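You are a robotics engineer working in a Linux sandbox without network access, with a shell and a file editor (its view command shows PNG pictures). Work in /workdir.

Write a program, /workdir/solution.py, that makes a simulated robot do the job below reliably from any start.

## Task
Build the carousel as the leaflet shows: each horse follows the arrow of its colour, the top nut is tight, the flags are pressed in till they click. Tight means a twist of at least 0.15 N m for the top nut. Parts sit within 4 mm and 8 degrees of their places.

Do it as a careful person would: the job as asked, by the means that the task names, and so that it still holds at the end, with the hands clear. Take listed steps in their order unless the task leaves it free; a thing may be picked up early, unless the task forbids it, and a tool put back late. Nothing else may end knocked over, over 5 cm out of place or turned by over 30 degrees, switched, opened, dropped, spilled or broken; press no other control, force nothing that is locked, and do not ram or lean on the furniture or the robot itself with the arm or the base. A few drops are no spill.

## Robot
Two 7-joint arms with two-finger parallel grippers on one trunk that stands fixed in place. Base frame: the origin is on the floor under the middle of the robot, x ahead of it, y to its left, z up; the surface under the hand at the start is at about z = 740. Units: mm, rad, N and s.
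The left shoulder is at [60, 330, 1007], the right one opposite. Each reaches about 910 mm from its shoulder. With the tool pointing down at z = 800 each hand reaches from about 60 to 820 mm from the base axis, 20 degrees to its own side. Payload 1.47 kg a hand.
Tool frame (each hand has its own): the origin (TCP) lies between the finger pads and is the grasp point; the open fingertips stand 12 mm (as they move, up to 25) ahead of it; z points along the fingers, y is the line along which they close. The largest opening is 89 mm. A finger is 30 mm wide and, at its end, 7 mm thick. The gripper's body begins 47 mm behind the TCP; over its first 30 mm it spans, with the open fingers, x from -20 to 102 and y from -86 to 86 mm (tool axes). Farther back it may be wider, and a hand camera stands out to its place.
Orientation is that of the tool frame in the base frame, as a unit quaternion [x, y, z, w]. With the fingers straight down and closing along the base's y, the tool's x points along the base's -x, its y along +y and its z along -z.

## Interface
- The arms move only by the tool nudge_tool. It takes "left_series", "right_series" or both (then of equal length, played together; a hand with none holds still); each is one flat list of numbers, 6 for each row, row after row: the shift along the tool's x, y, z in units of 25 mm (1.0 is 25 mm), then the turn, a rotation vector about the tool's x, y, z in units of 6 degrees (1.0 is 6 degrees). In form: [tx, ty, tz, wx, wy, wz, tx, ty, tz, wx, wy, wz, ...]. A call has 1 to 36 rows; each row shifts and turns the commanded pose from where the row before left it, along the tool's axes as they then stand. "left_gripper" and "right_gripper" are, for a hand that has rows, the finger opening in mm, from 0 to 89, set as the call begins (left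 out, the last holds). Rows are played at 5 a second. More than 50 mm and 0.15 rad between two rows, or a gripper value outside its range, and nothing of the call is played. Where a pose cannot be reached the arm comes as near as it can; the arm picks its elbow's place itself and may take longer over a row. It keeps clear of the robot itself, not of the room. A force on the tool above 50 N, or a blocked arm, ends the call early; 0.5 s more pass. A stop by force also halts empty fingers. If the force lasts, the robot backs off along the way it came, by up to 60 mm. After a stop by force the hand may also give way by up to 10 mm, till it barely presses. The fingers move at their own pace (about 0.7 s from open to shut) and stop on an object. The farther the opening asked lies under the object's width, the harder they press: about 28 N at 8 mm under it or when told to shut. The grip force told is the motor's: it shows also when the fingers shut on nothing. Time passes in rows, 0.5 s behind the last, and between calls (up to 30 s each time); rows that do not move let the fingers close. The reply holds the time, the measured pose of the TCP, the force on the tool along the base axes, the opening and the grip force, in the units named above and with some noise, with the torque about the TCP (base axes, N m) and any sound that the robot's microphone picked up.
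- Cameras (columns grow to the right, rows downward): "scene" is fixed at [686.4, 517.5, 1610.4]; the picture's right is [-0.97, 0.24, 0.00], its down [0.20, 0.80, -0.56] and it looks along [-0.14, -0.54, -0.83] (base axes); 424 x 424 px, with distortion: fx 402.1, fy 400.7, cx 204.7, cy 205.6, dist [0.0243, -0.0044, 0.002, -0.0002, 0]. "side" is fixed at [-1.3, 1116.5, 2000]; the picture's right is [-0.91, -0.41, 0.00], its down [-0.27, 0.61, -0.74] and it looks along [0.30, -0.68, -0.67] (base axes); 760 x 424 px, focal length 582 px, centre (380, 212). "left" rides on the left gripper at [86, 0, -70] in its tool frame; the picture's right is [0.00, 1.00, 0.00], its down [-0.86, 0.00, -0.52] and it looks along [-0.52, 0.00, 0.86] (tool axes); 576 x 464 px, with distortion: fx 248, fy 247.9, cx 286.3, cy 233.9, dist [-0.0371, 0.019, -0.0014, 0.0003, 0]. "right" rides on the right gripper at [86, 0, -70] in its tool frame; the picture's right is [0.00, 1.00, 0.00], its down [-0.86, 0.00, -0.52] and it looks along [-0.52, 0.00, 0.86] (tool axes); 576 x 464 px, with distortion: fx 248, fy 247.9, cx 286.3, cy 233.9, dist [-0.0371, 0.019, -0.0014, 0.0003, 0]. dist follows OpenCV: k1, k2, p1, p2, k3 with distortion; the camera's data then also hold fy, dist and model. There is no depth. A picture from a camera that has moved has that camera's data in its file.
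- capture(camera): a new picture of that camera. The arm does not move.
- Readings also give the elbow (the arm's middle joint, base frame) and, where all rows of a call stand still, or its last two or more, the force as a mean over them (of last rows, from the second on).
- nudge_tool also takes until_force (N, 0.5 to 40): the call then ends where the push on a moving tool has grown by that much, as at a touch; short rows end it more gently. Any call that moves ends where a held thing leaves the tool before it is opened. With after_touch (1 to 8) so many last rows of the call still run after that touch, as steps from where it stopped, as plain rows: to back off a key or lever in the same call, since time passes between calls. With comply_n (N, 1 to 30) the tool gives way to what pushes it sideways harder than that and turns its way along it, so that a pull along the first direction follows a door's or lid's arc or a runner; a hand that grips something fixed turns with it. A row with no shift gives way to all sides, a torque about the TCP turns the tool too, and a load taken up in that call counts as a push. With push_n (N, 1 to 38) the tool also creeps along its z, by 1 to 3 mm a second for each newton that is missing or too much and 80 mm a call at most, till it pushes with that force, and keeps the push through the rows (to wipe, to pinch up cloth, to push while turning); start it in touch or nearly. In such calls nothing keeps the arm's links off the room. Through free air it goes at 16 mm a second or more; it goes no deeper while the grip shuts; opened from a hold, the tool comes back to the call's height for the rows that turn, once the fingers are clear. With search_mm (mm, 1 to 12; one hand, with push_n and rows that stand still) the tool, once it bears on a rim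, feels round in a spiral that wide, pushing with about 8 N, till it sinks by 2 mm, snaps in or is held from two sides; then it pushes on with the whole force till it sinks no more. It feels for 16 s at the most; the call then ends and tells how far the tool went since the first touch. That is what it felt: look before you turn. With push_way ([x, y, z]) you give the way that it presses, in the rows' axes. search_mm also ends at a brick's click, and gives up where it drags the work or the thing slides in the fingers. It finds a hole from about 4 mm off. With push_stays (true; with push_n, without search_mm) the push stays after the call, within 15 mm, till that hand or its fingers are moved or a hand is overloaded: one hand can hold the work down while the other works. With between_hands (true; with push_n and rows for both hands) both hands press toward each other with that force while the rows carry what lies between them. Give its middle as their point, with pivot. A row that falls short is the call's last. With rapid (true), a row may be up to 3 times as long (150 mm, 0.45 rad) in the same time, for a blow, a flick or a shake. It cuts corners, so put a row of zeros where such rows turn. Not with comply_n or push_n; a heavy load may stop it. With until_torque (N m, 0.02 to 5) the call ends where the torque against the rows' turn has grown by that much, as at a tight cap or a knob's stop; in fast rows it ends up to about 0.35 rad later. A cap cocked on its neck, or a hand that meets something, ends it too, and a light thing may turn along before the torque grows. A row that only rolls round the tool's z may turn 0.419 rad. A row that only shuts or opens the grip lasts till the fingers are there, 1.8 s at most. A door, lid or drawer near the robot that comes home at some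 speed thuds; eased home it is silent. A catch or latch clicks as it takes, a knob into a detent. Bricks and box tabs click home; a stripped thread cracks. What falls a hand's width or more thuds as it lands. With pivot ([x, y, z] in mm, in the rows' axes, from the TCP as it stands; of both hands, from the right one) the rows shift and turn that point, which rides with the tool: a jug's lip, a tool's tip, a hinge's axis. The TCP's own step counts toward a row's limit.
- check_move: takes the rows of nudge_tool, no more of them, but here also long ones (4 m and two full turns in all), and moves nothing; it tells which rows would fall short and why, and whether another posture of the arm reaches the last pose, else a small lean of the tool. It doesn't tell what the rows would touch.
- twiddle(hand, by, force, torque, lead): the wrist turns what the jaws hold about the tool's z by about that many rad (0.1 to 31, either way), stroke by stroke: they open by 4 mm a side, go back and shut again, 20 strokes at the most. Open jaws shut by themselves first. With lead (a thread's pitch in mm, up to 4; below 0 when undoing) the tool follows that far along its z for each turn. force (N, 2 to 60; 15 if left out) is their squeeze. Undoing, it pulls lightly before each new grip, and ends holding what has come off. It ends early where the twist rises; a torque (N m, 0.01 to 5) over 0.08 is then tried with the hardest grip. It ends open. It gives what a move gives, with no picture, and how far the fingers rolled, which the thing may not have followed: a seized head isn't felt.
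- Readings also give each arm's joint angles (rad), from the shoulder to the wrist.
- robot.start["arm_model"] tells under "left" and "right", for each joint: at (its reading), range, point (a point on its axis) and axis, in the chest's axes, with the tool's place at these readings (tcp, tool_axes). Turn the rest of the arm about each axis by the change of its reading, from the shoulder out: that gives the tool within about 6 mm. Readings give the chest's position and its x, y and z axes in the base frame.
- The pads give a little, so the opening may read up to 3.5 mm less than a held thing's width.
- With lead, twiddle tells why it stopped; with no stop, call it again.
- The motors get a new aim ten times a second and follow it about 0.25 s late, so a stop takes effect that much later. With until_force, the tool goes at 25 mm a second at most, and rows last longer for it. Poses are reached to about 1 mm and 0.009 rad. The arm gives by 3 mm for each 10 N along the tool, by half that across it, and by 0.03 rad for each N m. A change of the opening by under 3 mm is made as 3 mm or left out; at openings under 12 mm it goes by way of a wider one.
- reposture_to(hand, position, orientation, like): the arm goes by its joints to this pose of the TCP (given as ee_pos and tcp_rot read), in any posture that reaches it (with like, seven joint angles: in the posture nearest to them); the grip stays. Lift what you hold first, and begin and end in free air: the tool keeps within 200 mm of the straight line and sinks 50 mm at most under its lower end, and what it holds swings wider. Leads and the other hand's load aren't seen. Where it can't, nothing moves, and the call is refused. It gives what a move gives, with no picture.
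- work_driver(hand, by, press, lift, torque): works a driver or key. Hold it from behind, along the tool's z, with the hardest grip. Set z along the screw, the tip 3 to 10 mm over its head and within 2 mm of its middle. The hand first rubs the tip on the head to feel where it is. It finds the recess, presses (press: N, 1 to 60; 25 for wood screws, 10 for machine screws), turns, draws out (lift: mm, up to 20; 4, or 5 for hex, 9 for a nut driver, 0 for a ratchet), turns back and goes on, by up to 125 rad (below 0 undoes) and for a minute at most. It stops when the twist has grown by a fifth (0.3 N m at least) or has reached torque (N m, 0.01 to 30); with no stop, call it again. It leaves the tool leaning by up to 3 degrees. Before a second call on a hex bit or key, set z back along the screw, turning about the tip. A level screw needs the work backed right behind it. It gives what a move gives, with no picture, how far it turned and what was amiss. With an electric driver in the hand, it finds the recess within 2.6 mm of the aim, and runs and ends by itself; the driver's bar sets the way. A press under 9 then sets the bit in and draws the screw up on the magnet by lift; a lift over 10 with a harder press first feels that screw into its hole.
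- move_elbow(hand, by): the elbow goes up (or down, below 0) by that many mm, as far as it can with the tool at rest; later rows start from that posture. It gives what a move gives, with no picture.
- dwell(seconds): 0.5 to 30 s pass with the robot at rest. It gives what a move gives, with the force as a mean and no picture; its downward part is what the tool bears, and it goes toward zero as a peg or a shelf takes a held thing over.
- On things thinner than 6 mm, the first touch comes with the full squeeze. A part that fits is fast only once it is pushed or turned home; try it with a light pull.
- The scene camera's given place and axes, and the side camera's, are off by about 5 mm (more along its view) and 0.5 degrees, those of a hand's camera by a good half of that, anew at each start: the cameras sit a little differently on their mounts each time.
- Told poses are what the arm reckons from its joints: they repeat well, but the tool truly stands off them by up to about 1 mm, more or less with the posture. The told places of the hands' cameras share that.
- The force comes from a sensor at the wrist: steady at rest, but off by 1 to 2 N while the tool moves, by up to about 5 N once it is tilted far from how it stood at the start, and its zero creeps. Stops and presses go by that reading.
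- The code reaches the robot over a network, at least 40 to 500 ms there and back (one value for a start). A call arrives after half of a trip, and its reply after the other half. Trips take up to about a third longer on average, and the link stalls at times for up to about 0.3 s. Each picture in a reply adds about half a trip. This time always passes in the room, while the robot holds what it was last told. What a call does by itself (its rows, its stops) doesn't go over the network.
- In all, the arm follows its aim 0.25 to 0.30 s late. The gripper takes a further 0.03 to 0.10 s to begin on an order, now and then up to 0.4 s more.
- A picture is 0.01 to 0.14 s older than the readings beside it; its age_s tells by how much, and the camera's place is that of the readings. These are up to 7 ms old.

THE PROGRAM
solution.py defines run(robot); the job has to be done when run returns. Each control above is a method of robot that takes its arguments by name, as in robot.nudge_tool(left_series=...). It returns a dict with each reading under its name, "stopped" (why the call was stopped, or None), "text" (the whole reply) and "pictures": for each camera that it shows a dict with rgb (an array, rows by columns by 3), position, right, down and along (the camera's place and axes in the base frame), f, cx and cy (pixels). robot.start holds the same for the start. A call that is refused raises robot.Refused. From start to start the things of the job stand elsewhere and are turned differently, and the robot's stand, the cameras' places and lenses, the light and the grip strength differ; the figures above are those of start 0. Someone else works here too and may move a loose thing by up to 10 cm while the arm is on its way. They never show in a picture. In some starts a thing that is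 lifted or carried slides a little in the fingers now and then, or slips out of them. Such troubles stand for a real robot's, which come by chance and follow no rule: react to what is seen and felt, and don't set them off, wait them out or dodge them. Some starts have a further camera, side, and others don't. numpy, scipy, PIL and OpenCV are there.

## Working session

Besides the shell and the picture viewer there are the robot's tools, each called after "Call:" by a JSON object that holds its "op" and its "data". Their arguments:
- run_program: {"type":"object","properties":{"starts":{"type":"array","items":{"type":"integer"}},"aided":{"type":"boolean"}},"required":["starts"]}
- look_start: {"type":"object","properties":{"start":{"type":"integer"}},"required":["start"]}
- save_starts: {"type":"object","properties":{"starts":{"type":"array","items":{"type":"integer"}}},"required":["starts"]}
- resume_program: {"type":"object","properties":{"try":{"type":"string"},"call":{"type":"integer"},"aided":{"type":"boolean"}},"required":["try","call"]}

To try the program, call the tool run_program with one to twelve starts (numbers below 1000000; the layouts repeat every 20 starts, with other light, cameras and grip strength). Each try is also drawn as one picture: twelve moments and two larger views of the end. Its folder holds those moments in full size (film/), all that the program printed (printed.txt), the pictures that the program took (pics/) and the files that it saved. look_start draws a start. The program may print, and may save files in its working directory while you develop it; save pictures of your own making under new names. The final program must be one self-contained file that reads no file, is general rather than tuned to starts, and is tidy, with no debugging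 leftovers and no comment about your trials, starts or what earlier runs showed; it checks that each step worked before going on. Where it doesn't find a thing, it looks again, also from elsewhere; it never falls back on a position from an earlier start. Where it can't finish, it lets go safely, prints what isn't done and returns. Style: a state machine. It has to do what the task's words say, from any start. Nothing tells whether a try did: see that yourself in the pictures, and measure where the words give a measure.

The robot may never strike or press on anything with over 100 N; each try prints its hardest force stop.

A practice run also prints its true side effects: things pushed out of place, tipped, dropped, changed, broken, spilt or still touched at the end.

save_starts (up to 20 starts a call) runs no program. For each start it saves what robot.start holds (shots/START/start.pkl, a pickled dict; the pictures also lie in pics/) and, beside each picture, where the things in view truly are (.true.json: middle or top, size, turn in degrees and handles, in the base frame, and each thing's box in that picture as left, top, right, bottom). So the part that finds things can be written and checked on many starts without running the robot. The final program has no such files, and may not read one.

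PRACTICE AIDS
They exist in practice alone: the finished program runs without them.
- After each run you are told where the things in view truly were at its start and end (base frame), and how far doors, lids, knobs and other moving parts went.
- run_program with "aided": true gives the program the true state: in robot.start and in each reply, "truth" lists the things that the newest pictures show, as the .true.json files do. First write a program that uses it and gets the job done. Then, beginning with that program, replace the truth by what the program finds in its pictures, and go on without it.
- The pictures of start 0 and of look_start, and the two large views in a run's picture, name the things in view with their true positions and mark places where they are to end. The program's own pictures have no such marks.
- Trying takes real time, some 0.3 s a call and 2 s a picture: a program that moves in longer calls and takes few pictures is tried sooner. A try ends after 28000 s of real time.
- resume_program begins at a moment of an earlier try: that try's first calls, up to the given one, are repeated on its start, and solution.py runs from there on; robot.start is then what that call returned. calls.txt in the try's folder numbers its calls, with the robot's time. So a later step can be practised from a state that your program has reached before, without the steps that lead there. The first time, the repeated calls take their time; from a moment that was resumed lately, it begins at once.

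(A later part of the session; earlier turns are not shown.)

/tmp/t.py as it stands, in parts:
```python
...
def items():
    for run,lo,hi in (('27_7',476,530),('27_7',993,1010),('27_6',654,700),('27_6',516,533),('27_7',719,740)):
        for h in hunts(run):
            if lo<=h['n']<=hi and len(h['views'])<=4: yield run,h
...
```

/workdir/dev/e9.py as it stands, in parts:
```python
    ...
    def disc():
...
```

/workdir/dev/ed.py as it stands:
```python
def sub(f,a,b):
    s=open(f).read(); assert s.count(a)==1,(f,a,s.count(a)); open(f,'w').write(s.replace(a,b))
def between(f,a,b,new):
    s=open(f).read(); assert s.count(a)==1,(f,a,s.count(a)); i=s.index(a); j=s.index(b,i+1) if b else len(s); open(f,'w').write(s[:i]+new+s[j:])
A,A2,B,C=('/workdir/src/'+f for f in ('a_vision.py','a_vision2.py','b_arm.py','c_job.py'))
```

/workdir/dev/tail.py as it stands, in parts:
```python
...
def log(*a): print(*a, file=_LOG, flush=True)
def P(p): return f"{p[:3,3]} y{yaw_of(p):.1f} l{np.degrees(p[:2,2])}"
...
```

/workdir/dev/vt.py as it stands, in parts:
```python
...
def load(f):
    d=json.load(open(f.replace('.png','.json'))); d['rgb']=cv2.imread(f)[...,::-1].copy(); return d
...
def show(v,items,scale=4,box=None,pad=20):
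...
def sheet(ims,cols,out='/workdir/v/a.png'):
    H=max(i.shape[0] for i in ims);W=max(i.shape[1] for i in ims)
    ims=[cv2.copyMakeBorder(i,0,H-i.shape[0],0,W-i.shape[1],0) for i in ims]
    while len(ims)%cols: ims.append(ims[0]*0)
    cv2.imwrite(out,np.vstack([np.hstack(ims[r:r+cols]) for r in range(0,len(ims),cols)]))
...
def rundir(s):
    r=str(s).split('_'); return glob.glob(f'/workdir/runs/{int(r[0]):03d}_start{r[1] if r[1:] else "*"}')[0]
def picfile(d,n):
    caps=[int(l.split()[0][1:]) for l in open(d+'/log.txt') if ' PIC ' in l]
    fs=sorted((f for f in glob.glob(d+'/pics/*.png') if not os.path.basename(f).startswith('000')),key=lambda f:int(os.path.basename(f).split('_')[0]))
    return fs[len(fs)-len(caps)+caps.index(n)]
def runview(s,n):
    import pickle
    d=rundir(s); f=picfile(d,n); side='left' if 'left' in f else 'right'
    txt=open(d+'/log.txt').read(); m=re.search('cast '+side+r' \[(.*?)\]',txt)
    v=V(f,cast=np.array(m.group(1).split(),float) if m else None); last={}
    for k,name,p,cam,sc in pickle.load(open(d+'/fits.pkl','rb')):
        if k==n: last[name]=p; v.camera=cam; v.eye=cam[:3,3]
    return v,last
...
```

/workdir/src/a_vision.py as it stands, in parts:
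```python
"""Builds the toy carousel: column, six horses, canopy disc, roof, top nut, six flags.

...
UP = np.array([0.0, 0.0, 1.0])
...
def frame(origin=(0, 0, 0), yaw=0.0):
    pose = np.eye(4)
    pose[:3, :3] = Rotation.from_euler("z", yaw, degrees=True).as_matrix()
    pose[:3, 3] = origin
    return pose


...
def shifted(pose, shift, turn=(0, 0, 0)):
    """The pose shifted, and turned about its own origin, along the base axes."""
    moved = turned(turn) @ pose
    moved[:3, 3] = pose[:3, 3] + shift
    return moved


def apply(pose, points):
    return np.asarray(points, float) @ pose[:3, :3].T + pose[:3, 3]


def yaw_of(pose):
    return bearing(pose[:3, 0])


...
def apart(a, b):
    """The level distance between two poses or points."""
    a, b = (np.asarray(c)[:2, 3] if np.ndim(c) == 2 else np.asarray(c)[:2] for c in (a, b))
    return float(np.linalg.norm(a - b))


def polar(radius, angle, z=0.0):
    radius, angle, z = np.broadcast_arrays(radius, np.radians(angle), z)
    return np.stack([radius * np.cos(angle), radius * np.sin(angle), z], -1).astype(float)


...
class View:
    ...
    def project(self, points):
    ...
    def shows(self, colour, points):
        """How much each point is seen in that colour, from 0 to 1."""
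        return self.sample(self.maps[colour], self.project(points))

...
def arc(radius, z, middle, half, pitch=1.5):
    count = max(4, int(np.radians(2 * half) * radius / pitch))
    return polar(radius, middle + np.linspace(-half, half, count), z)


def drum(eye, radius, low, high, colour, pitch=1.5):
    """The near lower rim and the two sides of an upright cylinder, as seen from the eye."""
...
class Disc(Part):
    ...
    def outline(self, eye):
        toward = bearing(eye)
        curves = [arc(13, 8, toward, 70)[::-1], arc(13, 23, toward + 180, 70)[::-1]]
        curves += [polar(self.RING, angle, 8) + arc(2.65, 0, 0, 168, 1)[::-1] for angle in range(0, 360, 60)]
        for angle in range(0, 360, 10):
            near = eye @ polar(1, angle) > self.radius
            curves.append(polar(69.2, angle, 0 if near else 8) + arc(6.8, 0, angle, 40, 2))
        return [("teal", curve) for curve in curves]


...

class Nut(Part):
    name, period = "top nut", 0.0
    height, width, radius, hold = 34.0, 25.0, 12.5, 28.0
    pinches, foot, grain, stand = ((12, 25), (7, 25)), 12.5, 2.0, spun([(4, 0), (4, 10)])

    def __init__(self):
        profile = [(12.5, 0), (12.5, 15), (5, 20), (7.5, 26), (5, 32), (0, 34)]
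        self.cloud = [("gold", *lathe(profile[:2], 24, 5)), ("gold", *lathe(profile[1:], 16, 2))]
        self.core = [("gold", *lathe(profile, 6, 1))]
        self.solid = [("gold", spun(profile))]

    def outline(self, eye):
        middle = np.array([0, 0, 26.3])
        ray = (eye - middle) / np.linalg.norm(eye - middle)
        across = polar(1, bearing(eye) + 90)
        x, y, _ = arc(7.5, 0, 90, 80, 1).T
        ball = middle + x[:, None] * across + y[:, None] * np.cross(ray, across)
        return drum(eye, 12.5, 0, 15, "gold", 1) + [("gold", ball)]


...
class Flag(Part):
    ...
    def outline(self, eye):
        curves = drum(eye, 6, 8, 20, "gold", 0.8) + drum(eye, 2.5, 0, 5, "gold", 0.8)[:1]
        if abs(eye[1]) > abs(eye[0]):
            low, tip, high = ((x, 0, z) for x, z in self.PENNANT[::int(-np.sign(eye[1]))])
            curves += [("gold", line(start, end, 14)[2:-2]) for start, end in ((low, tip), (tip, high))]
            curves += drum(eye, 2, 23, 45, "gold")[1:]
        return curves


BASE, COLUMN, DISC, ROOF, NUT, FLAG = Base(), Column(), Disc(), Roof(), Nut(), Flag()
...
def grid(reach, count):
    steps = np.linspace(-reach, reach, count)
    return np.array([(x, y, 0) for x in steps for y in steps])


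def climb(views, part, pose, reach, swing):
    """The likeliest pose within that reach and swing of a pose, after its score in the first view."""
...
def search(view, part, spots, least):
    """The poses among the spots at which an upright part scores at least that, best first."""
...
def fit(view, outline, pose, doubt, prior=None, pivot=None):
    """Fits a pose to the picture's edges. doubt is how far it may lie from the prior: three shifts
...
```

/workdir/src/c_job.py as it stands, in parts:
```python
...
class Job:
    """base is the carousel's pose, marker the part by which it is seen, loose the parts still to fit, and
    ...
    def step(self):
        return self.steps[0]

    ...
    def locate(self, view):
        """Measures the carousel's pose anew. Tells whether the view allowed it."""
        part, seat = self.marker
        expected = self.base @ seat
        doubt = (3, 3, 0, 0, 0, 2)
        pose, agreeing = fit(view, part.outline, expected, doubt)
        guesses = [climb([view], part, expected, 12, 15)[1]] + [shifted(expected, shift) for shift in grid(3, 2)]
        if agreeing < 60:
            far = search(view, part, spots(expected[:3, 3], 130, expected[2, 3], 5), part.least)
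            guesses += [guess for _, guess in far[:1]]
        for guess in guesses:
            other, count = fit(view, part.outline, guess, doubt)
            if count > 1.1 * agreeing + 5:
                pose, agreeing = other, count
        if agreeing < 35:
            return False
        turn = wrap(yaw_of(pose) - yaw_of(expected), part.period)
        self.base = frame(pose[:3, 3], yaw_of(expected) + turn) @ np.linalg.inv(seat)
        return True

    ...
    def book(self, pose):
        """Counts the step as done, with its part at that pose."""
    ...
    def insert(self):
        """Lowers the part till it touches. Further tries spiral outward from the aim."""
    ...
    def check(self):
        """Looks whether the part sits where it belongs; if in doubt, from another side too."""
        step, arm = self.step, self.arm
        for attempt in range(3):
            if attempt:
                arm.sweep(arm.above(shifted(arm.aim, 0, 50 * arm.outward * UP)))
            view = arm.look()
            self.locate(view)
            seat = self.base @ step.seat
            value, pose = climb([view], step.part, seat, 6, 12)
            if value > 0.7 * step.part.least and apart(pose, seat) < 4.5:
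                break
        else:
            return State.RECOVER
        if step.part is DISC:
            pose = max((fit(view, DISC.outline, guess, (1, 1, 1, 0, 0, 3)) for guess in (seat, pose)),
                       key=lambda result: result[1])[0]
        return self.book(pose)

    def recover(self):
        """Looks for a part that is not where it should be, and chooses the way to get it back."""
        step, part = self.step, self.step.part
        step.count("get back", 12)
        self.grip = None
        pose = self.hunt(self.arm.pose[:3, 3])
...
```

View /workdir/v/a.png

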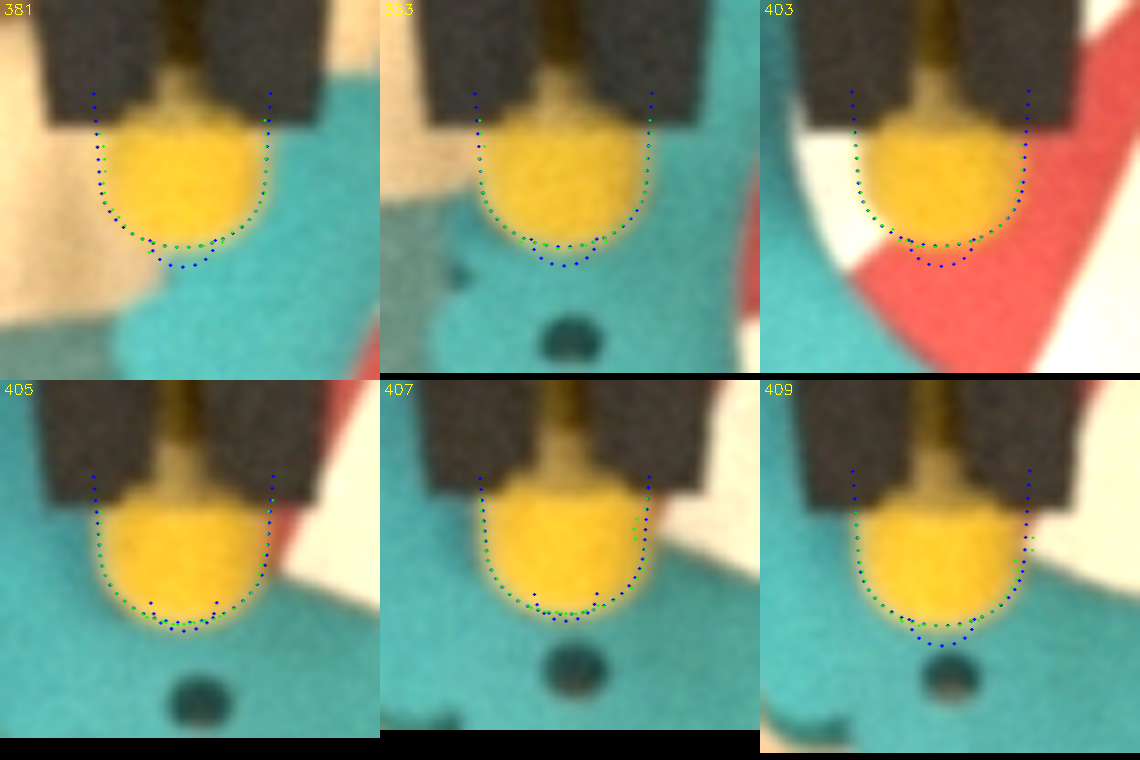

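```bash
cd /workdir; grep -h "push_n': 26\|push_n': 34" runs/029_*/log.txt | sed -e 's/.*STOP//' | cut -c1-260 | sed -e 's/[-0-9.]\+/N/g' | sort | uniq -c | sort -rn | head; echo; grep -h "push_n': 26" runs/029_start107/log.txt runs/029_start103/log.txt| sed -e 's/.*since the first//' | cut -c1-200; grep -l "push_n" dev/*.py; grep -h "push_n': 2[0-9]}" runs/0[01]*/log.txt | head -5 | cut -c1-300
```

```text
     46  it sank and bears again, or is held from two sides; the comm ['the left tool went since the first touch: [N, N, N]', 'heard: snap']

 touch: [-0.8, 1.1, -8.1]', 'heard: snap']
 touch: [0.0, -0.8, -6.3]', 'heard: snap']
 touch: [2.9, 4.4, -5.7]', 'heard: snap']
 touch: [2.9, 4.3, -7.2]', 'heard: snap']
 touch: [0.0, -0.6, -7.4]', 'heard: snap']
 touch: [-0.2, -0.9, -6.6]', 'heard: snap']
 touch: [-0.4, -0.6, -6.8]', 'heard: snap']
 touch: [0.2, -0.7, -8.1]', 'heard: snap']
 touch: [-0.2, -0.2, -7.6]', 'heard: snap']
 touch: [-0.1, -0.8, -7.6]', 'heard: snap']
dev/b_arm_v2.py
dev/b_arm_v3.py
dev/b_arm_v4.py
dev/c_job_v1.py
dev/c_job_v4.py
dev/e10.py
dev/e11.py
dev/e3.py
dev/e5.py
dev/e8.py
dev/e9.py
dev/x1.py
dev/x2.py
#304 505.6 nudg r n4 {'push_n': 25} [600.7, 21.2, 930.0] b65.9 [-0.6 -0.4] F [-4.7, -5.1, 24.8] Mz 0.09 op 23.9 q7 -0.487  
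#306 507.2 nudg r n4 {'push_n': 25} [601.2, 21.1, 929.8] b50.8 [-0.7 -0.2] F [-4.7, -5.6, 24.3] Mz 0.1 op 23.9 q7 -0.237  
#308 508.8 nudg r n4 {'push_n': 25} [601.7, 20.7, 929.8] b35.7 [-0.7 -0.4] F [-3.5, -4.4, 24.3] Mz 0.14 op 23.9 q7 0.009  
#310 510.4 nudg r n4 {'push_n': 25} [602.0, 20.3, 930.0] b20.5 [-0.7 -0.4] F [-4.2, -5.8, 24.7] Mz 0.17 op 23.9 q7 0.258  
#312 512.0 nudg r n4 {'push_n': 25} [601.6, 19.8, 929.9] b6.2 [-0.9 -0.4] F [-4.8, -6.8, 24.6] Mz 0.41 op 24.4 q7 0.492  
```

```bash
cd /workdir; for s in 100 101 102 103 104 105 106 107; do echo -n "$s: "; awk '/^== CHECK.*flag/{c=1} /locate/&&c{c=0; sub(/.* d /,""); printf "%s ", $0}' runs/029_start$s/log.txt | sed -e 's/ True//g' -e 's/ *-\?0\. *\]/]/g'; echo; done; grep -h -B1 "push_n': 26" runs/029_start10[0-3]/log.txt | grep TOUCH -c;  grep -h -B1 "push_n': 26" runs/029_start10[0]/log.txt | cut -c1-170; sed -n 1,40p dev/c_job_v1.py >/dev/null; grep -n "push_n\|press(" dev/c_job_v1.py dev/e*.py | head -20
```

```text
100: [2.41 2.82] [0.83 1.43] [3.71 4.06] [ 0.07 -0.08] [0.38 0.45] [1.65 0.24] 
101: [ 0.09 -0.31] [ 0.52  0.33] [ 0.3   0.15] [ 0.39  2.34] [ 0.07  0.11] [-0.25  0.22] 
102: [ 1.49  2.] [-0.94 -3.19] [ 1.12  0.2] [ 1.08  2.1] [ 0.27 -0.45] [ 3.37 -0.35] 
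103: [0.18 0.14] [ 0.24  0.35] [ 0.46  0.03] [ 0.14  0.42] [0.77 0.06] [0.11 0.26] 
104: [ 0.33 -0.3] [ 0.12 -0.02] [ 4.85  3.42] [ 0.1   0.42] [0.75 0.41] [0.13 0.31] 
105: [ 0.38 -0.22] [ 0.19  0.17] [ 0.65  0.19] [ 0.27  0.31] [-0.2   0.09] [ 0.71  0.13] 
106: [ 1.69  0.31] [-0.81  0.35] [-0.12  0.33] [ 0.23 -0.07] [-0.03  0.21] [ 0.27  0.26] 
107: [ 0.53  0.2] [-0.18 -0.32] [ 2.74 -1.12] [-1.75 10.76] 
0
#313 670.2 nudg l n6 {'until_force': 7.0} [559.2, -37.2, 908.5] b84.5 [-0.1  0.1] F [1.1, 0.0, -0.4] Mz -0.01 op 4.4 q7 2.044 STOP the force on the tool changed by as muc
#314 677.7 nudg l n5 {'push_n': 26, 'search_mm': 3} [562.8, -35.5, 902.9] b85.9 [ 0.6 -0.4] F [0.1, 0.5, 0.6] Mz 0.0 op 4.4 q7 2.059 STOP it sank and bears again, or is h
--
#338 720.9 nudg l n6 {'until_force': 7.0} [626.8, -43.2, 909.9] b85.2 [ 0.1 -0.2] F [0.1, 0.2, 1.5] Mz -0.01 op 4.4 q7 2.009 STOP the force on the tool changed by as much
#339 727.7 nudg l n5 {'push_n': 26, 'search_mm': 3} [627.6, -40.7, 902.9] b85.5 [-0.2 -0.5] F [-0.2, 0.5, 2.0] Mz -0.01 op 4.4 q7 2.011 STOP it sank and bears again, or i
--
#361 765.7 nudg l n6 {'until_force': 7.0} [663.6, 13.8, 907.9] b85.9 [-0.2  0. ] F [0.7, 0.3, 0.1] Mz -0.01 op 4.4 q7 1.904 STOP the force on the tool changed by as much 
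#362 776.1 nudg l n5 {'push_n': 26, 'search_mm': 3} [667.5, 15.0, 902.6] b86.8 [-0.2 -1.6] F [0.4, 0.6, 0.8] Mz 0.0 op 4.4 q7 1.93 STOP it sank and bears again, or is hel
--
#384 816.3 nudg l n6 {'until_force': 7.0} [641.1, 72.8, 909.2] b84.0 [ 0.2 -0. ] F [0.1, 0.6, 1.3] Mz 0.0 op 4.4 q7 1.801 STOP the force on the tool changed by as much as
#385 820.0 nudg l n5 {'push_n': 26, 'search_mm': 3} [641.5, 72.4, 903.0] b84.6 [-0.1 -1.1] F [0.3, -0.1, 1.2] Mz -0.01 op 4.4 q7 1.824 STOP it sank and bears again, or is
--
#405 858.8 nudg l n6 {'until_force': 7.0} [578.2, 79.2, 909.3] b83.8 [ 0.2 -0.1] F [-0.2, 0.4, 1.0] Mz 0.0 op 4.4 q7 1.855 STOP the force on the tool changed by as much a
#406 862.5 nudg l n5 {'push_n': 26, 'search_mm': 3} [577.7, 79.0, 902.8] b84.6 [-0.  -0.8] F [0.5, 0.7, 2.6] Mz 0.01 op 4.4 q7 1.878 STOP it sank and bears again, or is h
--
#428 904.6 nudg l n6 {'until_force': 7.0} [540.3, 28.5, 907.9] b83.8 [-0.1 -0.1] F [0.8, 0.2, -0.2] Mz 0.01 op 4.4 q7 1.993 STOP the force on the tool changed by as much 
#429 911.9 nudg l n5 {'push_n': 26, 'search_mm': 3} [543.2, 29.4, 902.6] b84.9 [ 1.  -0.8] F [0.3, 0.5, 0.6] Mz 0.01 op 4.4 q7 2.005 STOP it sank and bears again, or is h
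dev/c_job_v1.py:358:            arm.move(*[arm.aim] * 5, push_n=26 if step.part is FLAG else 10, search_mm=3)
dev/c_job_v1.py:379:        arm.move(*[arm.aim] * 10, push_n=15, push_way=(-UP @ sideways[:3, :3]).tolist(), push_stays=True)
dev/e10.py:21:        l=roll(15,3,push_n=20)
dev/e11.py:16:    l=b.play('left',[[0]*6]*10,push_n=15,push_way=way,push_stays=True); L.say(); print(extra(l))
dev/e3.py:20:    l=R.go(R.p,hold=10,push_n=10); print(extra(l)); R.go(R.p); R.go(R.p+[0,0,10]); R.go(R.p+[0,0,50]); R.cap()
dev/e5.py:9:        R.go(R.p,hold=5,push_n=8,search_mm=3)
dev/e5.py:22:        L.go(L.p,hold=5,push_n=10,search_mm=3); L.cap()
dev/e8.py:10:        l=roll(210 if i==0 else 310,12,push_n=10,until_torque=0.2)
dev/e8.py:13:            l=roll(20,1,push_n=15,until_torque=0.1)
dev/e9.py:19:        roll(10,2,push_n=f)
```

```bash
cd /workdir; cat > dev/k1.py <<'E'
# offline test of locate on flag-phase pictures
exec(open('/workdir/dev/vt.py').read())
import pickle
src=open('/workdir/src/c_job.py').read()
exec(open('/workdir/src/a_vision2.py').read()); exec(open('/workdir/src/b_arm.py').read()); exec(src)
def cases(runs):
    for d in runs:
        st=None; L=open(rundir(d)+'/log.txt').read().split('\n'); n=None
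        for l in L:
            m=re.match(r'== (\w+) after #(\d+) (.*) (\d+)$',l)
            if m: st=m.groups()
            if ' PIC ' in l: n=int(l.split()[0][1:])
            if 'locate canopy' in l and st[2]=='flag': yield d,n,st[0]
if __name__=='__main__':
    out=[]
    for d,n,st in cases([f'29_{s}' for s in range(100,108)]):
        v,last=runview(d,n); out.append((d,n,st,picfile(rundir(d),n),v.camera,last))
    pickle.dump(out,open('/workdir/dev/k1.pkl','wb')); print(len(out))
E
python3 dev/k1.py; cat > dev/k2.py <<'E'
__name__='x'; exec(open('/workdir/dev/k1.py').read())
C=pickle.load(open('/workdir/dev/k1.pkl','rb'))
ims=[]
for d,n in (('29_107',417),('29_107',430),('29_105',None),('29_100',None),('29_102',None),('29_101',None)):
    if n is None: n=[c for c in C if c[0]==d][-2][1]
    v,last=runview(d,n)
    c=v.project(last['canopy disc'][:3,3]).astype(int); x0,y0=max(c[0]-130,0),max(c[1]-110,0)
    for im in (v.rgb[...,::-1],np.repeat(v.maps['spot'][...,None]*255,3,2),np.repeat(v.maps['teal'][...,None]*255,3,2)):
        ims.append(im[y0:y0+220,x0:x0+260][::-1,::-1].astype(np.uint8))
sheet(ims,6)
E
python3 dev/k2.py
```

```text
172
```

View /workdir/v/a.png

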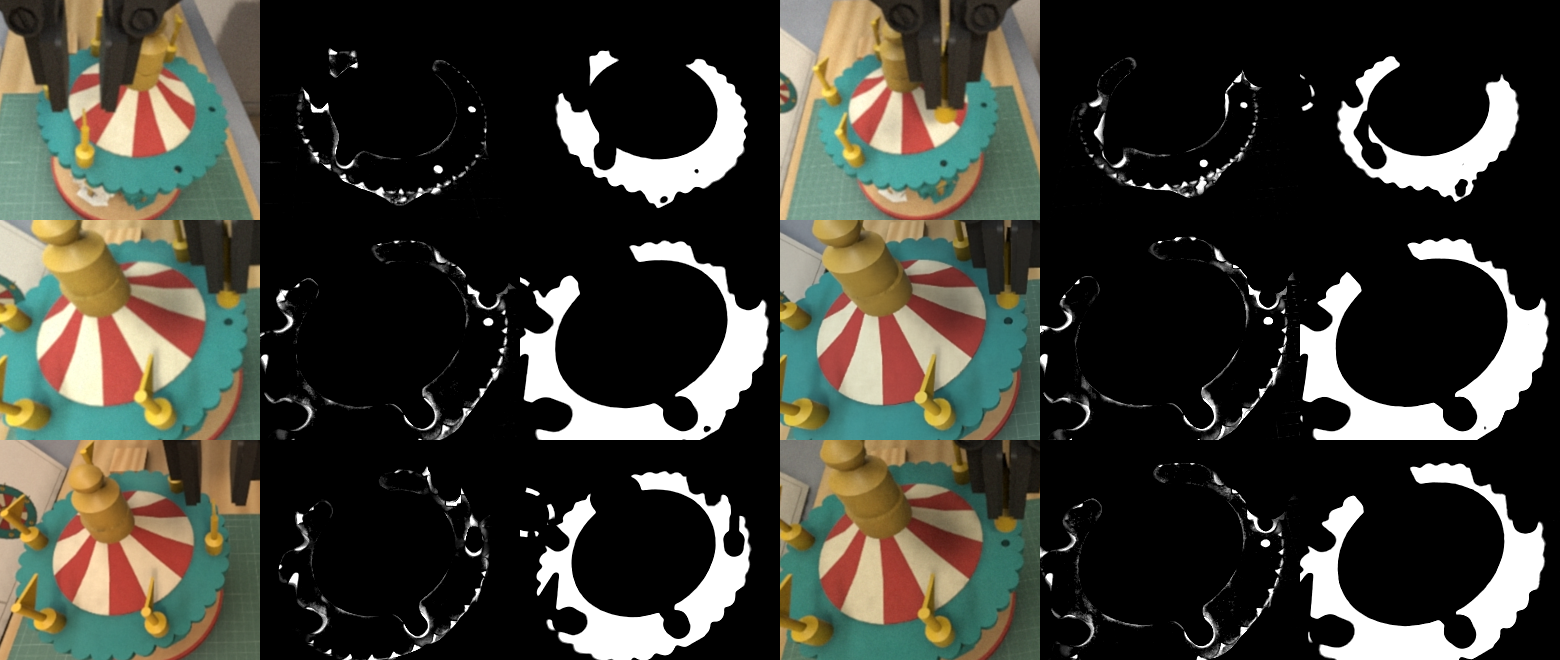

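```bash
cd /workdir; python3 - <<'E'
import sys; sys.path.insert(0,'dev')
from ed import *
sub(A,'''        curves = [arc(13, 8, toward, 70)[::-1], arc(13, 23, toward + 180, 70)[::-1]]
        curves += [polar(self.RING, angle, 8) + arc(2.65, 0, 0, 168, 1)[::-1] for angle in range(0, 360, 60)]
''','''        curves = [arc(13, 8, toward, 70)[::-1], arc(13, 23, toward + 180, 70)[::-1]]
        holes = [("spot", polar(self.RING, angle, 8) + arc(2.65, 0, 0, 168, 1)) for angle in range(0, 360, 60)]
''')
sub(A,'''        return [("teal", curve) for curve in curves]
''','''        return [("teal", curve) for curve in curves] + holes
''')
sub(A,'''        curves = drum(eye, 6, 8, 20, "gold", 0.8) + drum(eye, 2.5, 0, 5, "gold", 0.8)[:1]
''','''        curves = drum(eye, 6, 8, 20, "gold", 0.8)
''')
E
cat > dev/k3.py <<'E'
__name__='x'; exec(open('/workdir/dev/k1.py').read())
C=pickle.load(open('/workdir/dev/k1.pkl','rb'))
def holes(v,pose):
    out=[]
    for a in range(0,360,60):
        c=apply(pose,polar(64,a,8)); g=grid(5,41)+c; w=v.shows('spot',g)*(np.linalg.norm(g-c,axis=1)<5)
        ar=w.sum()*.0625
        if 18<ar<36 and v.shows('teal',c+arc(5,0,0,170)).min()>0.8 and v.shows('spot',c+arc(5,0,0,170)).max()<0.3: out.append((w@g/w.sum()-c)[:2])
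    return out
class Canopy(Part):
    name, period = "canopy", 60.0
    def __init__(self, roof):
        self.roof = roof
    def outline(self, eye):
        top = ROOF.outline(apply(np.linalg.inv(self.roof), eye))
        return DISC.outline(eye)[2:] + [(colour, apply(self.roof, curve)) for colour, curve in top]
doubt=(3,3,0,0,0,2)
for s in sys.argv[1:]:
    d='29_'+s; txt=open(rundir(d)+'/log.txt').read()
    n=int(re.search(r'== CHECK after #(\d+) top nut',txt).group(1))+1
    v,last=runview(d,n); disc,k=fit(v,DISC.outline,last['canopy disc'],doubt)
    val,roof=climb([v],ROOF,disc@frame(8*UP),3,30); roof,kr=fit(v,ROOF.outline,roof,(1,1,0.5,0,0,3)); rel=np.linalg.inv(disc)@roof
    print(d,'nut check',k,kr,round(val,2),P(rel),np.round(holes(v,disc),1).tolist())
    can=Canopy(rel); E={m:[] for m in 'drct'}; K={m:[] for m in 'drct'}; S=[]
    for c in [c for c in C if c[0]==d]:
        v,last=runview(d,c[1]); old=last['canopy disc']
        val,r=climb([v],ROOF,old@rel,12,15); r,kr=fit(v,ROOF.outline,r,doubt); pr=r@np.linalg.inv(rel); S.append(val)
        res=dict(d=fit(v,DISC.outline,old,doubt),r=(pr,kr),c=fit(v,can.outline,pr,doubt),t=fit(v,DISC.outline,pr,(.7,.7,0,0,0,.7)))
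        for m,(p,k) in res.items(): E[m]+=holes(v,p); K[m].append(k)
    for m in 'drct':
        e=np.linalg.norm(E[m],axis=1); print('  ',m,len(e),f'mean {e.mean():.2f} max {e.max():.2f}',np.mean(E[m],0),'counts',min(K[m]),int(np.median(K[m])), f'{min(S):.2f}' if m=='r' else '')
E
(python3 dev/k3.py 100 101 102 103 > v/k3a.txt &  python3 dev/k3.py 104 105 106 107 > v/k3b.txt; wait); cat v/k3a.txt v/k3b.txt
```

```text
29_100 nut check 217 155 0.86 [-0.28 -0.14  8.09] yaw 0.0 lean [0. 0.] [[0.1, -0.0], [-0.0, 0.3], [-0.0, 0.0], [-0.2, -0.1], [-0.1, -0.0], [0.0, 0.0]]
   d 50 mean 0.57 max 1.44 [0.11 0.07] counts 40 84 
   r 47 mean 0.79 max 1.55 [ 0.01 -0.07] counts 70 98 0.53
   c 50 mean 0.64 max 1.69 [ 0.   -0.05] counts 116 174 
   t 50 mean 0.56 max 1.51 [0.12 0.06] counts 47 82 
29_101 nut check 138 159 0.87 [0.37 0.29 8.04] yaw -9.6 lean [-0.  0.] []
   d 53 mean 0.14 max 0.36 [-0.02  0.05] counts 33 124 
29_104 nut check 206 158 0.86 [-0.38 -1.06  7.48] yaw -0.2 lean [0. 0.] [[0.0, 0.1], [0.1, -0.0], [-0.0, -0.1], [0.3, 0.2], [0.2, 0.3], [0.0, 0.2]]
   d 62 mean 0.22 max 0.85 [-0.    0.05] counts 76 124 
   r 60 mean 0.45 max 1.51 [-0.1   0.01] counts 74 123 0.53
   c 61 mean 0.28 max 0.99 [-0.05  0.  ] counts 165 237 
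   t 62 mean 0.22 max 0.86 [-0.01  0.05] counts 78 123 
29_105 nut check 216 157 0.86 [-0.   -0.06  7.86] yaw -0.0 lean [-0.  0.] [[0.1, 0.0], [0.4, -0.1], [0.1, -0.1], [-0.2, -0.0], [-0.2, 0.1]]
   d 60 mean 0.39 max 1.40 [-0.02  0.  ] counts 42 73 
   r 60 mean 0.59 max 1.36 [0.22 0.25] counts 58 104 0.54
   c 60 mean 0.39 max 1.16 [0.16 0.14] counts 121 152 
   t 60 mean 0.36 max 1.42 [0.   0.06] counts 40 75 
29_106 nut check 219 163 0.87 [-0.44 -0.19  8.07] yaw 0.5 lean [-0.  0.] [[0.3, 0.0], [0.4, 0.0], [-0.1, 0.1], [-0.3, 0.2], [-0.1, -0.1]]
   d 61 mean 0.20 max 0.86 [0.01 0.08] counts 67 110 
   r 62 mean 0.45 max 1.51 [0.01 0.29] counts 61 122 0.51
   c 61 mean 0.26 max 0.93 [0.03 0.19] counts 135 229 
   t 61 mean 0.20 max 0.85 [0.01 0.08] counts 68 110 
29_107 nut check 208 159 0.87 [-0.1  -0.6   7.42] yaw -0.1 lean [0. 0.] [[-0.1, 0.1], [0.1, 0.0], [-0.1, 0.0], [0.3, 0.2], [0.2, 0.1]]
   d 47 mean 0.45 max 1.34 [-0.   -0.01] counts 56 77 
   r 46 mean 0.53 max 1.53 [0.03 0.24] counts 66 115 0.53
   c 47 mean 0.44 max 1.09 [0.02 0.21] counts 111 174 
   t 47 mean 0.43 max 1.32 [-0.03  0.  ] counts 49 77 Traceback (most recent call last):
  File "/workdir/dev/k3.py", line 31, in <module>
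    e=np.linalg.norm(E[m],axis=1); print('  ',m,len(e),f'mean {e.mean():.2f} max {e.max():.2f}',np.mean(E[m],0),'counts',min(K[m]),int(np.median(K[m])), f'{min(S):.2f}' if m=='r' else '')
    return sqrt(add.reduce(s, axis=axis, keepdims=keepdims))
                ~~~~~~~~~~^^^^^^^^^^^^^^^^^^^^^^^^^^^^^^^^^
numpy.exceptions.AxisError: axis 1 is out of bounds for array of dimension 1
```

```bash
cd /workdir; python3 - <<'E'
import sys; sys.path.insert(0,'dev')
from ed import *
sub(A,'''class Nut(Part):
''','''class Canopy(Part):
    """The disc with the roof clamped onto it; roof is that part's pose in the disc's frame."""
    name, period, least = "canopy", 60.0, 0.4

    def __init__(self, roof):
        self.roof = roof
        self.core, self.cloud = ([(colour, apply(roof, points), normals @ roof[:3, :3].T)
                                  for colour, points, normals in cloud] for cloud in (ROOF.core, ROOF.cloud))

    def outline(self, eye):
        stripes = ROOF.outline(apply(np.linalg.inv(self.roof), eye))
        return DISC.outline(eye) + [(colour, apply(self.roof, curve)) for colour, curve in stripes]


class Nut(Part):
''')
sub(C,'''                       key=lambda result: result[1])[0]
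        return self.book(pose)
''','''                       key=lambda result: result[1])[0]
        if step.part is NUT:
            disc = self.base @ self.marker[1]
            roof = climb([view], ROOF, disc @ frame(DISC.THICK * UP), 3, 30)[1]
            roof = fit(view, ROOF.outline, roof, (1, 1, 0.5, 0, 0, 3))[0]
            self.marker = Canopy(np.linalg.inv(disc) @ roof), self.marker[1]
        return self.book(pose)
''')
E
cat > dev/k4.py <<'E'
__name__='x'; exec(open('/workdir/dev/k1.py').read())
C=pickle.load(open('/workdir/dev/k1.pkl','rb')); rng=np.random.default_rng(0)
def loc(v,part,pose):
    j=Job.__new__(Job); j.base=pose; j.marker=part,frame(); ok=j.locate(v); return j.base,ok
for s in sys.argv[1:]:
    d='29_'+s; txt=open(rundir(d)+'/log.txt').read()
    n=int(re.search(r'== CHECK after #(\d+) top nut',txt).group(1))+1
    v,last=runview(d,n); R=[loc(v,DISC,shifted(last['canopy disc'],0,t*UP))[0] for t in (0,10,-10,5)]; disc=R[0]
    val,roof=climb([v],ROOF,disc@frame(8*UP),3,30); roof,kr=fit(v,ROOF.outline,roof,(1,1,0.5,0,0,3)); rel=np.linalg.inv(disc)@roof
    print(d,[round(yaw_of(r),1) for r in R],P(rel)); can=Canopy(rel); bad=0; t=time.time(); N=0; far=0
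    for i,c in enumerate([c for c in C if c[0]==d]):
        v,last=runview(d,c[1]); ref,ok=loc(v,can,last['canopy disc'])
        if apart(ref,last['canopy disc'])>1 or not ok: print('   differs',c[1],c[2],ok,(ref-last['canopy disc'])[:2,3],round(yaw_of(ref)-yaw_of(last['canopy disc']),1))
        for r,a in [(10,10)]+[(60,20)]*(i%4==0):
            p,ok=loc(v,can,shifted(ref,polar(rng.uniform(r/3,r),rng.uniform(0,360)),rng.uniform(-a,a)*UP)); N+=1
            if not ok or apart(p,ref)>0.8 or abs(yaw_of(p)-yaw_of(ref))>1: print('   BAD',r,c[1],ok,(p-ref)[:2,3],round(yaw_of(p)-yaw_of(ref),1))
    print('  ',N,round(time.time()-t))
E
(python3 dev/k4.py 100 101 102 103 > v/k3a.txt &  python3 dev/k4.py 104 105 106 107 > v/k3b.txt; wait); cat v/k3a.txt v/k3b.txt
```

```text
29_100 [-5.2, -5.2, -5.2, -5.2] [-0.28 -0.14  8.09] yaw 0.0 lean [0. 0.]
   BAD 10 403 True [ 0.64 -0.81] 1.1
   25 61
29_101 [-6.6, 13.4, -6.6, -6.6] [0.35 0.32 8.04] yaw 0.4 lean [-0.  0.]
   differs 578 CHECK True [-0.24  1.4 ] -3.1
   BAD 60 593 True [ 0.51 -0.67] 3.8
   27 65
29_102 [-3.1, -3.1, -3.1, -3.1] [ 0.5  -0.54  7.66] yaw 0.4 lean [0. 0.]
   BAD 10 398 True [ 0.62 -0.65] 2.8
   27 67
29_103 [-6.1, -6.1, -6.1, -6.1] [ 0.15 -0.19  7.6 ] yaw 0.7 lean [-0.  0.]
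   BAD 10 412 True [ 0.65 -0.86] 2.5
   25 70
29_104 [-8.4, -8.4, -8.4, -8.4] [-0.38 -1.06  7.48] yaw -0.2 lean [0. 0.]
   32 79
29_105 [-6.0, -6.0, -6.0, -6.0] [-0.   -0.06  7.86] yaw -0.0 lean [-0.  0.]
   BAD 10 349 True [ 0.09 -0.18] -8.4
   differs 357 CHECK True [-1.4  -0.27] -0.2
   BAD 10 430 True [ 0.11 -0.15] 1.5
   32 81
29_106 [-6.7, -6.7, -6.7, -6.7] [-0.44 -0.19  8.07] yaw 0.5 lean [-0.  0.]
   30 80
29_107 [-7.3, -7.3, -7.3, -7.3] [-0.1  -0.6   7.42] yaw -0.1 lean [0. 0.]
   differs 417 CHECK True [-0.66 -1.69] -2.4
   differs 430 CARRY True [-0.68 -1.44] -2.3
   20 48
```

```bash
cd /workdir; python3 - <<'E'
import sys; sys.path.insert(0,'dev')
from ed import *
sub(C,"climb([view], part, expected, 12, 15)[1]]","climb([view], part, expected, 12, 30)[1]]")
sub(C,"if count > 1.1 * agreeing + 5:","if count > agreeing + 5:")
E
cat > dev/k5.py <<'E'
__name__='x'; exec(open('/workdir/dev/k1.py').read())
rng=np.random.default_rng(0)
def loc(v,part,pose):
    j=Job.__new__(Job); j.base=pose; j.marker=part,frame(); ok=j.locate(v); return j.base,ok
for s in sys.argv[1:]:
    d='29_'+s; n=None; N=0; t=time.time(); ks=[]
    for l in open(rundir(d)+'/log.txt'):
        m=re.match(r'== (\w+) after #(\d+) (.*) (\d+)$',l)
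        if m: st=m.groups()
        if ' PIC ' in l: n=int(l.split()[0][1:])
        if 'locate ' in l and st[2]!='flag':
            v,last=runview(d,n); part=BASE if 'locate base' in l else DISC; old=last[part.name]; N+=1
            ks.append(int(l.split('(')[0].split()[-1]))
            r,a=((10,10),(10,10),(60,20))[N%3]
            p,ok=loc(v,part,shifted(old,polar(rng.uniform(r/3,r),rng.uniform(0,360)),rng.uniform(-a,a)*UP))
            if not ok or apart(p,old)>0.8 or abs(yaw_of(p)-yaw_of(old))>1: print('   BAD',r,n,st[0],st[2],part.name,ks[-1],ok,(p-old)[:2,3],round(yaw_of(p)-yaw_of(old),1))
    print(d,N,round(time.time()-t),sorted(ks)[:6])
E
(python3 dev/k4.py 100 101 102 103 105 > v/k3a.txt &  python3 dev/k5.py 100 101 102 103 104 105 106 107 > v/k3b.txt; wait); cat v/k3a.txt v/k3b.txt
```

```text
29_100 [-5.2, -5.2, -5.2, -5.2] [-0.28 -0.14  8.09] yaw 0.0 lean [0. 0.]
   BAD 10 403 True [ 0.66 -0.81] 1.2
   25 64
29_101 [-6.6, -6.6, -6.6, -6.6] [0.35 0.32 8.04] yaw 0.4 lean [-0.  0.]
   differs 578 CHECK True [-0.24  1.4 ] -3.1
   BAD 60 593 True [ 0.48 -0.63] 3.7
   27 67
29_102 [-3.1, -3.1, -3.1, -3.1] [ 0.5  -0.54  7.66] yaw 0.4 lean [0. 0.]
   BAD 10 398 True [ 0.58 -0.66] 2.2
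   27 65
29_103 [-6.1, -6.1, -6.1, -6.1] [ 0.15 -0.19  7.6 ] yaw 0.7 lean [-0.  0.]
   BAD 10 412 True [ 0.73 -0.89] 3.1
   25 65
29_105 [-6.0, -6.0, -6.0, -6.0] [-0.   -0.06  7.86] yaw -0.0 lean [-0.  0.]
   differs 334 CHECK True [-1.22  0.08] -0.3
   BAD 10 334 True [ 0.74 -0.64] 0.0
   differs 357 CHECK True [-1.4  -0.27] -0.2
   32 83
   BAD 60 190 AIM canopy disc base 27 False [26.15 -9.95] -5.4
   BAD 10 197 CHECK canopy disc base 12 False [-2.78 -2.93] 8.5
   BAD 60 211 AIM roof canopy disc 94 False [-26.94 -25.37] 19.8
29_100 30 39 [12, 27, 76, 94, 113, 120]
   BAD 10 265 AIM canopy disc base 24 False [-2.73  2.54] -1.4
   BAD 10 272 CHECK canopy disc base 7 False [ 6.52 -0.97] 5.5
   BAD 10 415 CHECK top nut canopy disc 139 True [-0.04  0.03] -9.8
29_101 36 49 [7, 24, 88, 105, 105, 106]
   BAD 10 194 AIM canopy disc base 28 False [-3.41  2.25] -10.0
   BAD 10 199 CHECK canopy disc base 7 False [ 4.95 -6.65] -7.2
29_102 31 41 [7, 28, 81, 103, 106, 115]
   BAD 10 198 AIM canopy disc base 31 False [4.52 2.22] -9.6
   BAD 60 205 CHECK canopy disc base 12 False [15.62 40.28] 19.0
29_103 34 41 [12, 31, 37, 90, 100, 112]
   BAD 10 189 AIM canopy disc base 26 False [-3.05 -3.52] 5.8
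   BAD 10 196 CHECK canopy disc base 10 False [2.65 6.89] -7.6
29_104 31 40 [10, 26, 82, 109, 115, 117]
   BAD 10 200 AIM canopy disc base 32 False [ 1.56 -4.15] -9.5
   BAD 60 207 CHECK canopy disc base 14 False [-34.49   5.86] -11.3
29_105 35 46 [14, 32, 82, 97, 107, 109]
   BAD 10 196 AIM canopy disc base 37 True [0.07 0.  ] 3.9
   BAD 10 203 CHECK canopy disc base 14 False [4.46 4.74] -2.7
29_106 31 43 [14, 37, 89, 92, 104, 109]
   BAD 10 203 AIM canopy disc base 22 False [-2.97  5.74] 4.7
   BAD 60 210 CHECK canopy disc base 9 False [-23.66  48.32] -13.8
29_107 33 44 [9, 22, 77, 103, 103, 104]
```

```bash
cd /workdir; cat > dev/k6.py <<'E'
__name__='x'; exec(open('/workdir/dev/k1.py').read())
def loc(v,part,pose):
    j=Job.__new__(Job); j.base=pose; j.marker=part,frame(); ok=j.locate(v); return j.base,ok
ims=[]
for d,m in (('29_102',398),('29_103',412),('29_101',593)):
    txt=open(rundir(d)+'/log.txt').read()
    n=int(re.search(r'== CHECK after #(\d+) top nut',txt).group(1))+1
    v,last=runview(d,n); disc=loc(v,DISC,last['canopy disc'])[0]
    val,roof=climb([v],ROOF,disc@frame(8*UP),3,30); roof,kr=fit(v,ROOF.outline,roof,(1,1,0.5,0,0,3)); can=Canopy(np.linalg.inv(disc)@roof)
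    v,last=runview(d,m); old=last['canopy disc']; val,g=climb([v],can,old,12,30)
    print(d,P(old),'climb',val,P(g))
    for t in (-4,-2,0,2,4,6):
        p,k=fit(v,can.outline,shifted(old,0,t*UP),(3,3,0,0,0,2)); print('  ',t,k,P(p))
    p,k=fit(v,can.outline,g,(3,3,0,0,0,2)); print('   g',k,P(p))
    ims.append(show(v,[(can.outline,loc(v,can,old)[0])],box=520))
sheet(ims,3)
E
python3 dev/k6.py
```

```text
29_102 [602.54  15.47 856.37] yaw -2.1 lean [ 0. -0.] climb 0.5992907825970653 [604.95  16.3  856.37] yaw 3.1 lean [ 0. -0.]
   -4 160 [602.53  15.34 856.37] yaw -2.1 lean [-0. -0.]
   -2 161 [602.51  15.42 856.37] yaw -2.1 lean [-0. -0.]
   0 163 [602.51  15.42 856.37] yaw -2.1 lean [-0. -0.]
   2 163 [602.51  15.42 856.37] yaw -2.1 lean [-0. -0.]
   4 100 [603.07  14.78 856.37] yaw 1.7 lean [ 0. -0.]
   6 100 [603.11  14.69 856.37] yaw 1.8 lean [0. 0.]
   g 106 [603.07  14.78 856.37] yaw -0.2 lean [ 0. -0.]
29_103 [600.31  16.42 856.87] yaw -5.3 lean [-0.  0.] climb 0.6089549335381862 [602.55  16.79 856.87] yaw -0.1 lean [-0.  0.]
   -4 122 [600.37  15.84 856.87] yaw -5.6 lean [-0. -0.]
   -2 156 [600.16  16.33 856.87] yaw -5.3 lean [-0. -0.]
   0 159 [600.16  16.34 856.87] yaw -5.3 lean [-0. -0.]
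   2 153 [600.17  16.33 856.87] yaw -5.3 lean [-0. -0.]
   4 99 [600.86  15.46 856.87] yaw -1.6 lean [-0.  0.]
   6 101 [600.89  15.4  856.87] yaw -1.4 lean [-0.  0.]
   g 95 [600.86  15.46 856.87] yaw -2.5 lean [-0. -0.]
29_101 [595.62  27.4  857.12] yaw -9.8 lean [ 0. -0.] climb 0.5122918499092073 [598.79  26.49 857.12] yaw -2.5 lean [ 0. -0.]
   -4 164 [595.59  27.32 857.12] yaw -9.9 lean [-0. -0.]
   -2 157 [595.53  27.4  857.12] yaw -9.8 lean [-0.  0.]
   0 159 [595.53  27.4  857.12] yaw -9.8 lean [-0.  0.]
   2 157 [595.54  27.4  857.12] yaw -9.8 lean [-0.  0.]
   4 98 [595.98  26.79 857.12] yaw -6.1 lean [-0.  0.]
   6 99 [596.03  26.72 857.12] yaw -6.0 lean [-0.  0.]
   g 100 [596.04  26.72 857.12] yaw -6.0 lean [-0.  0.]
```

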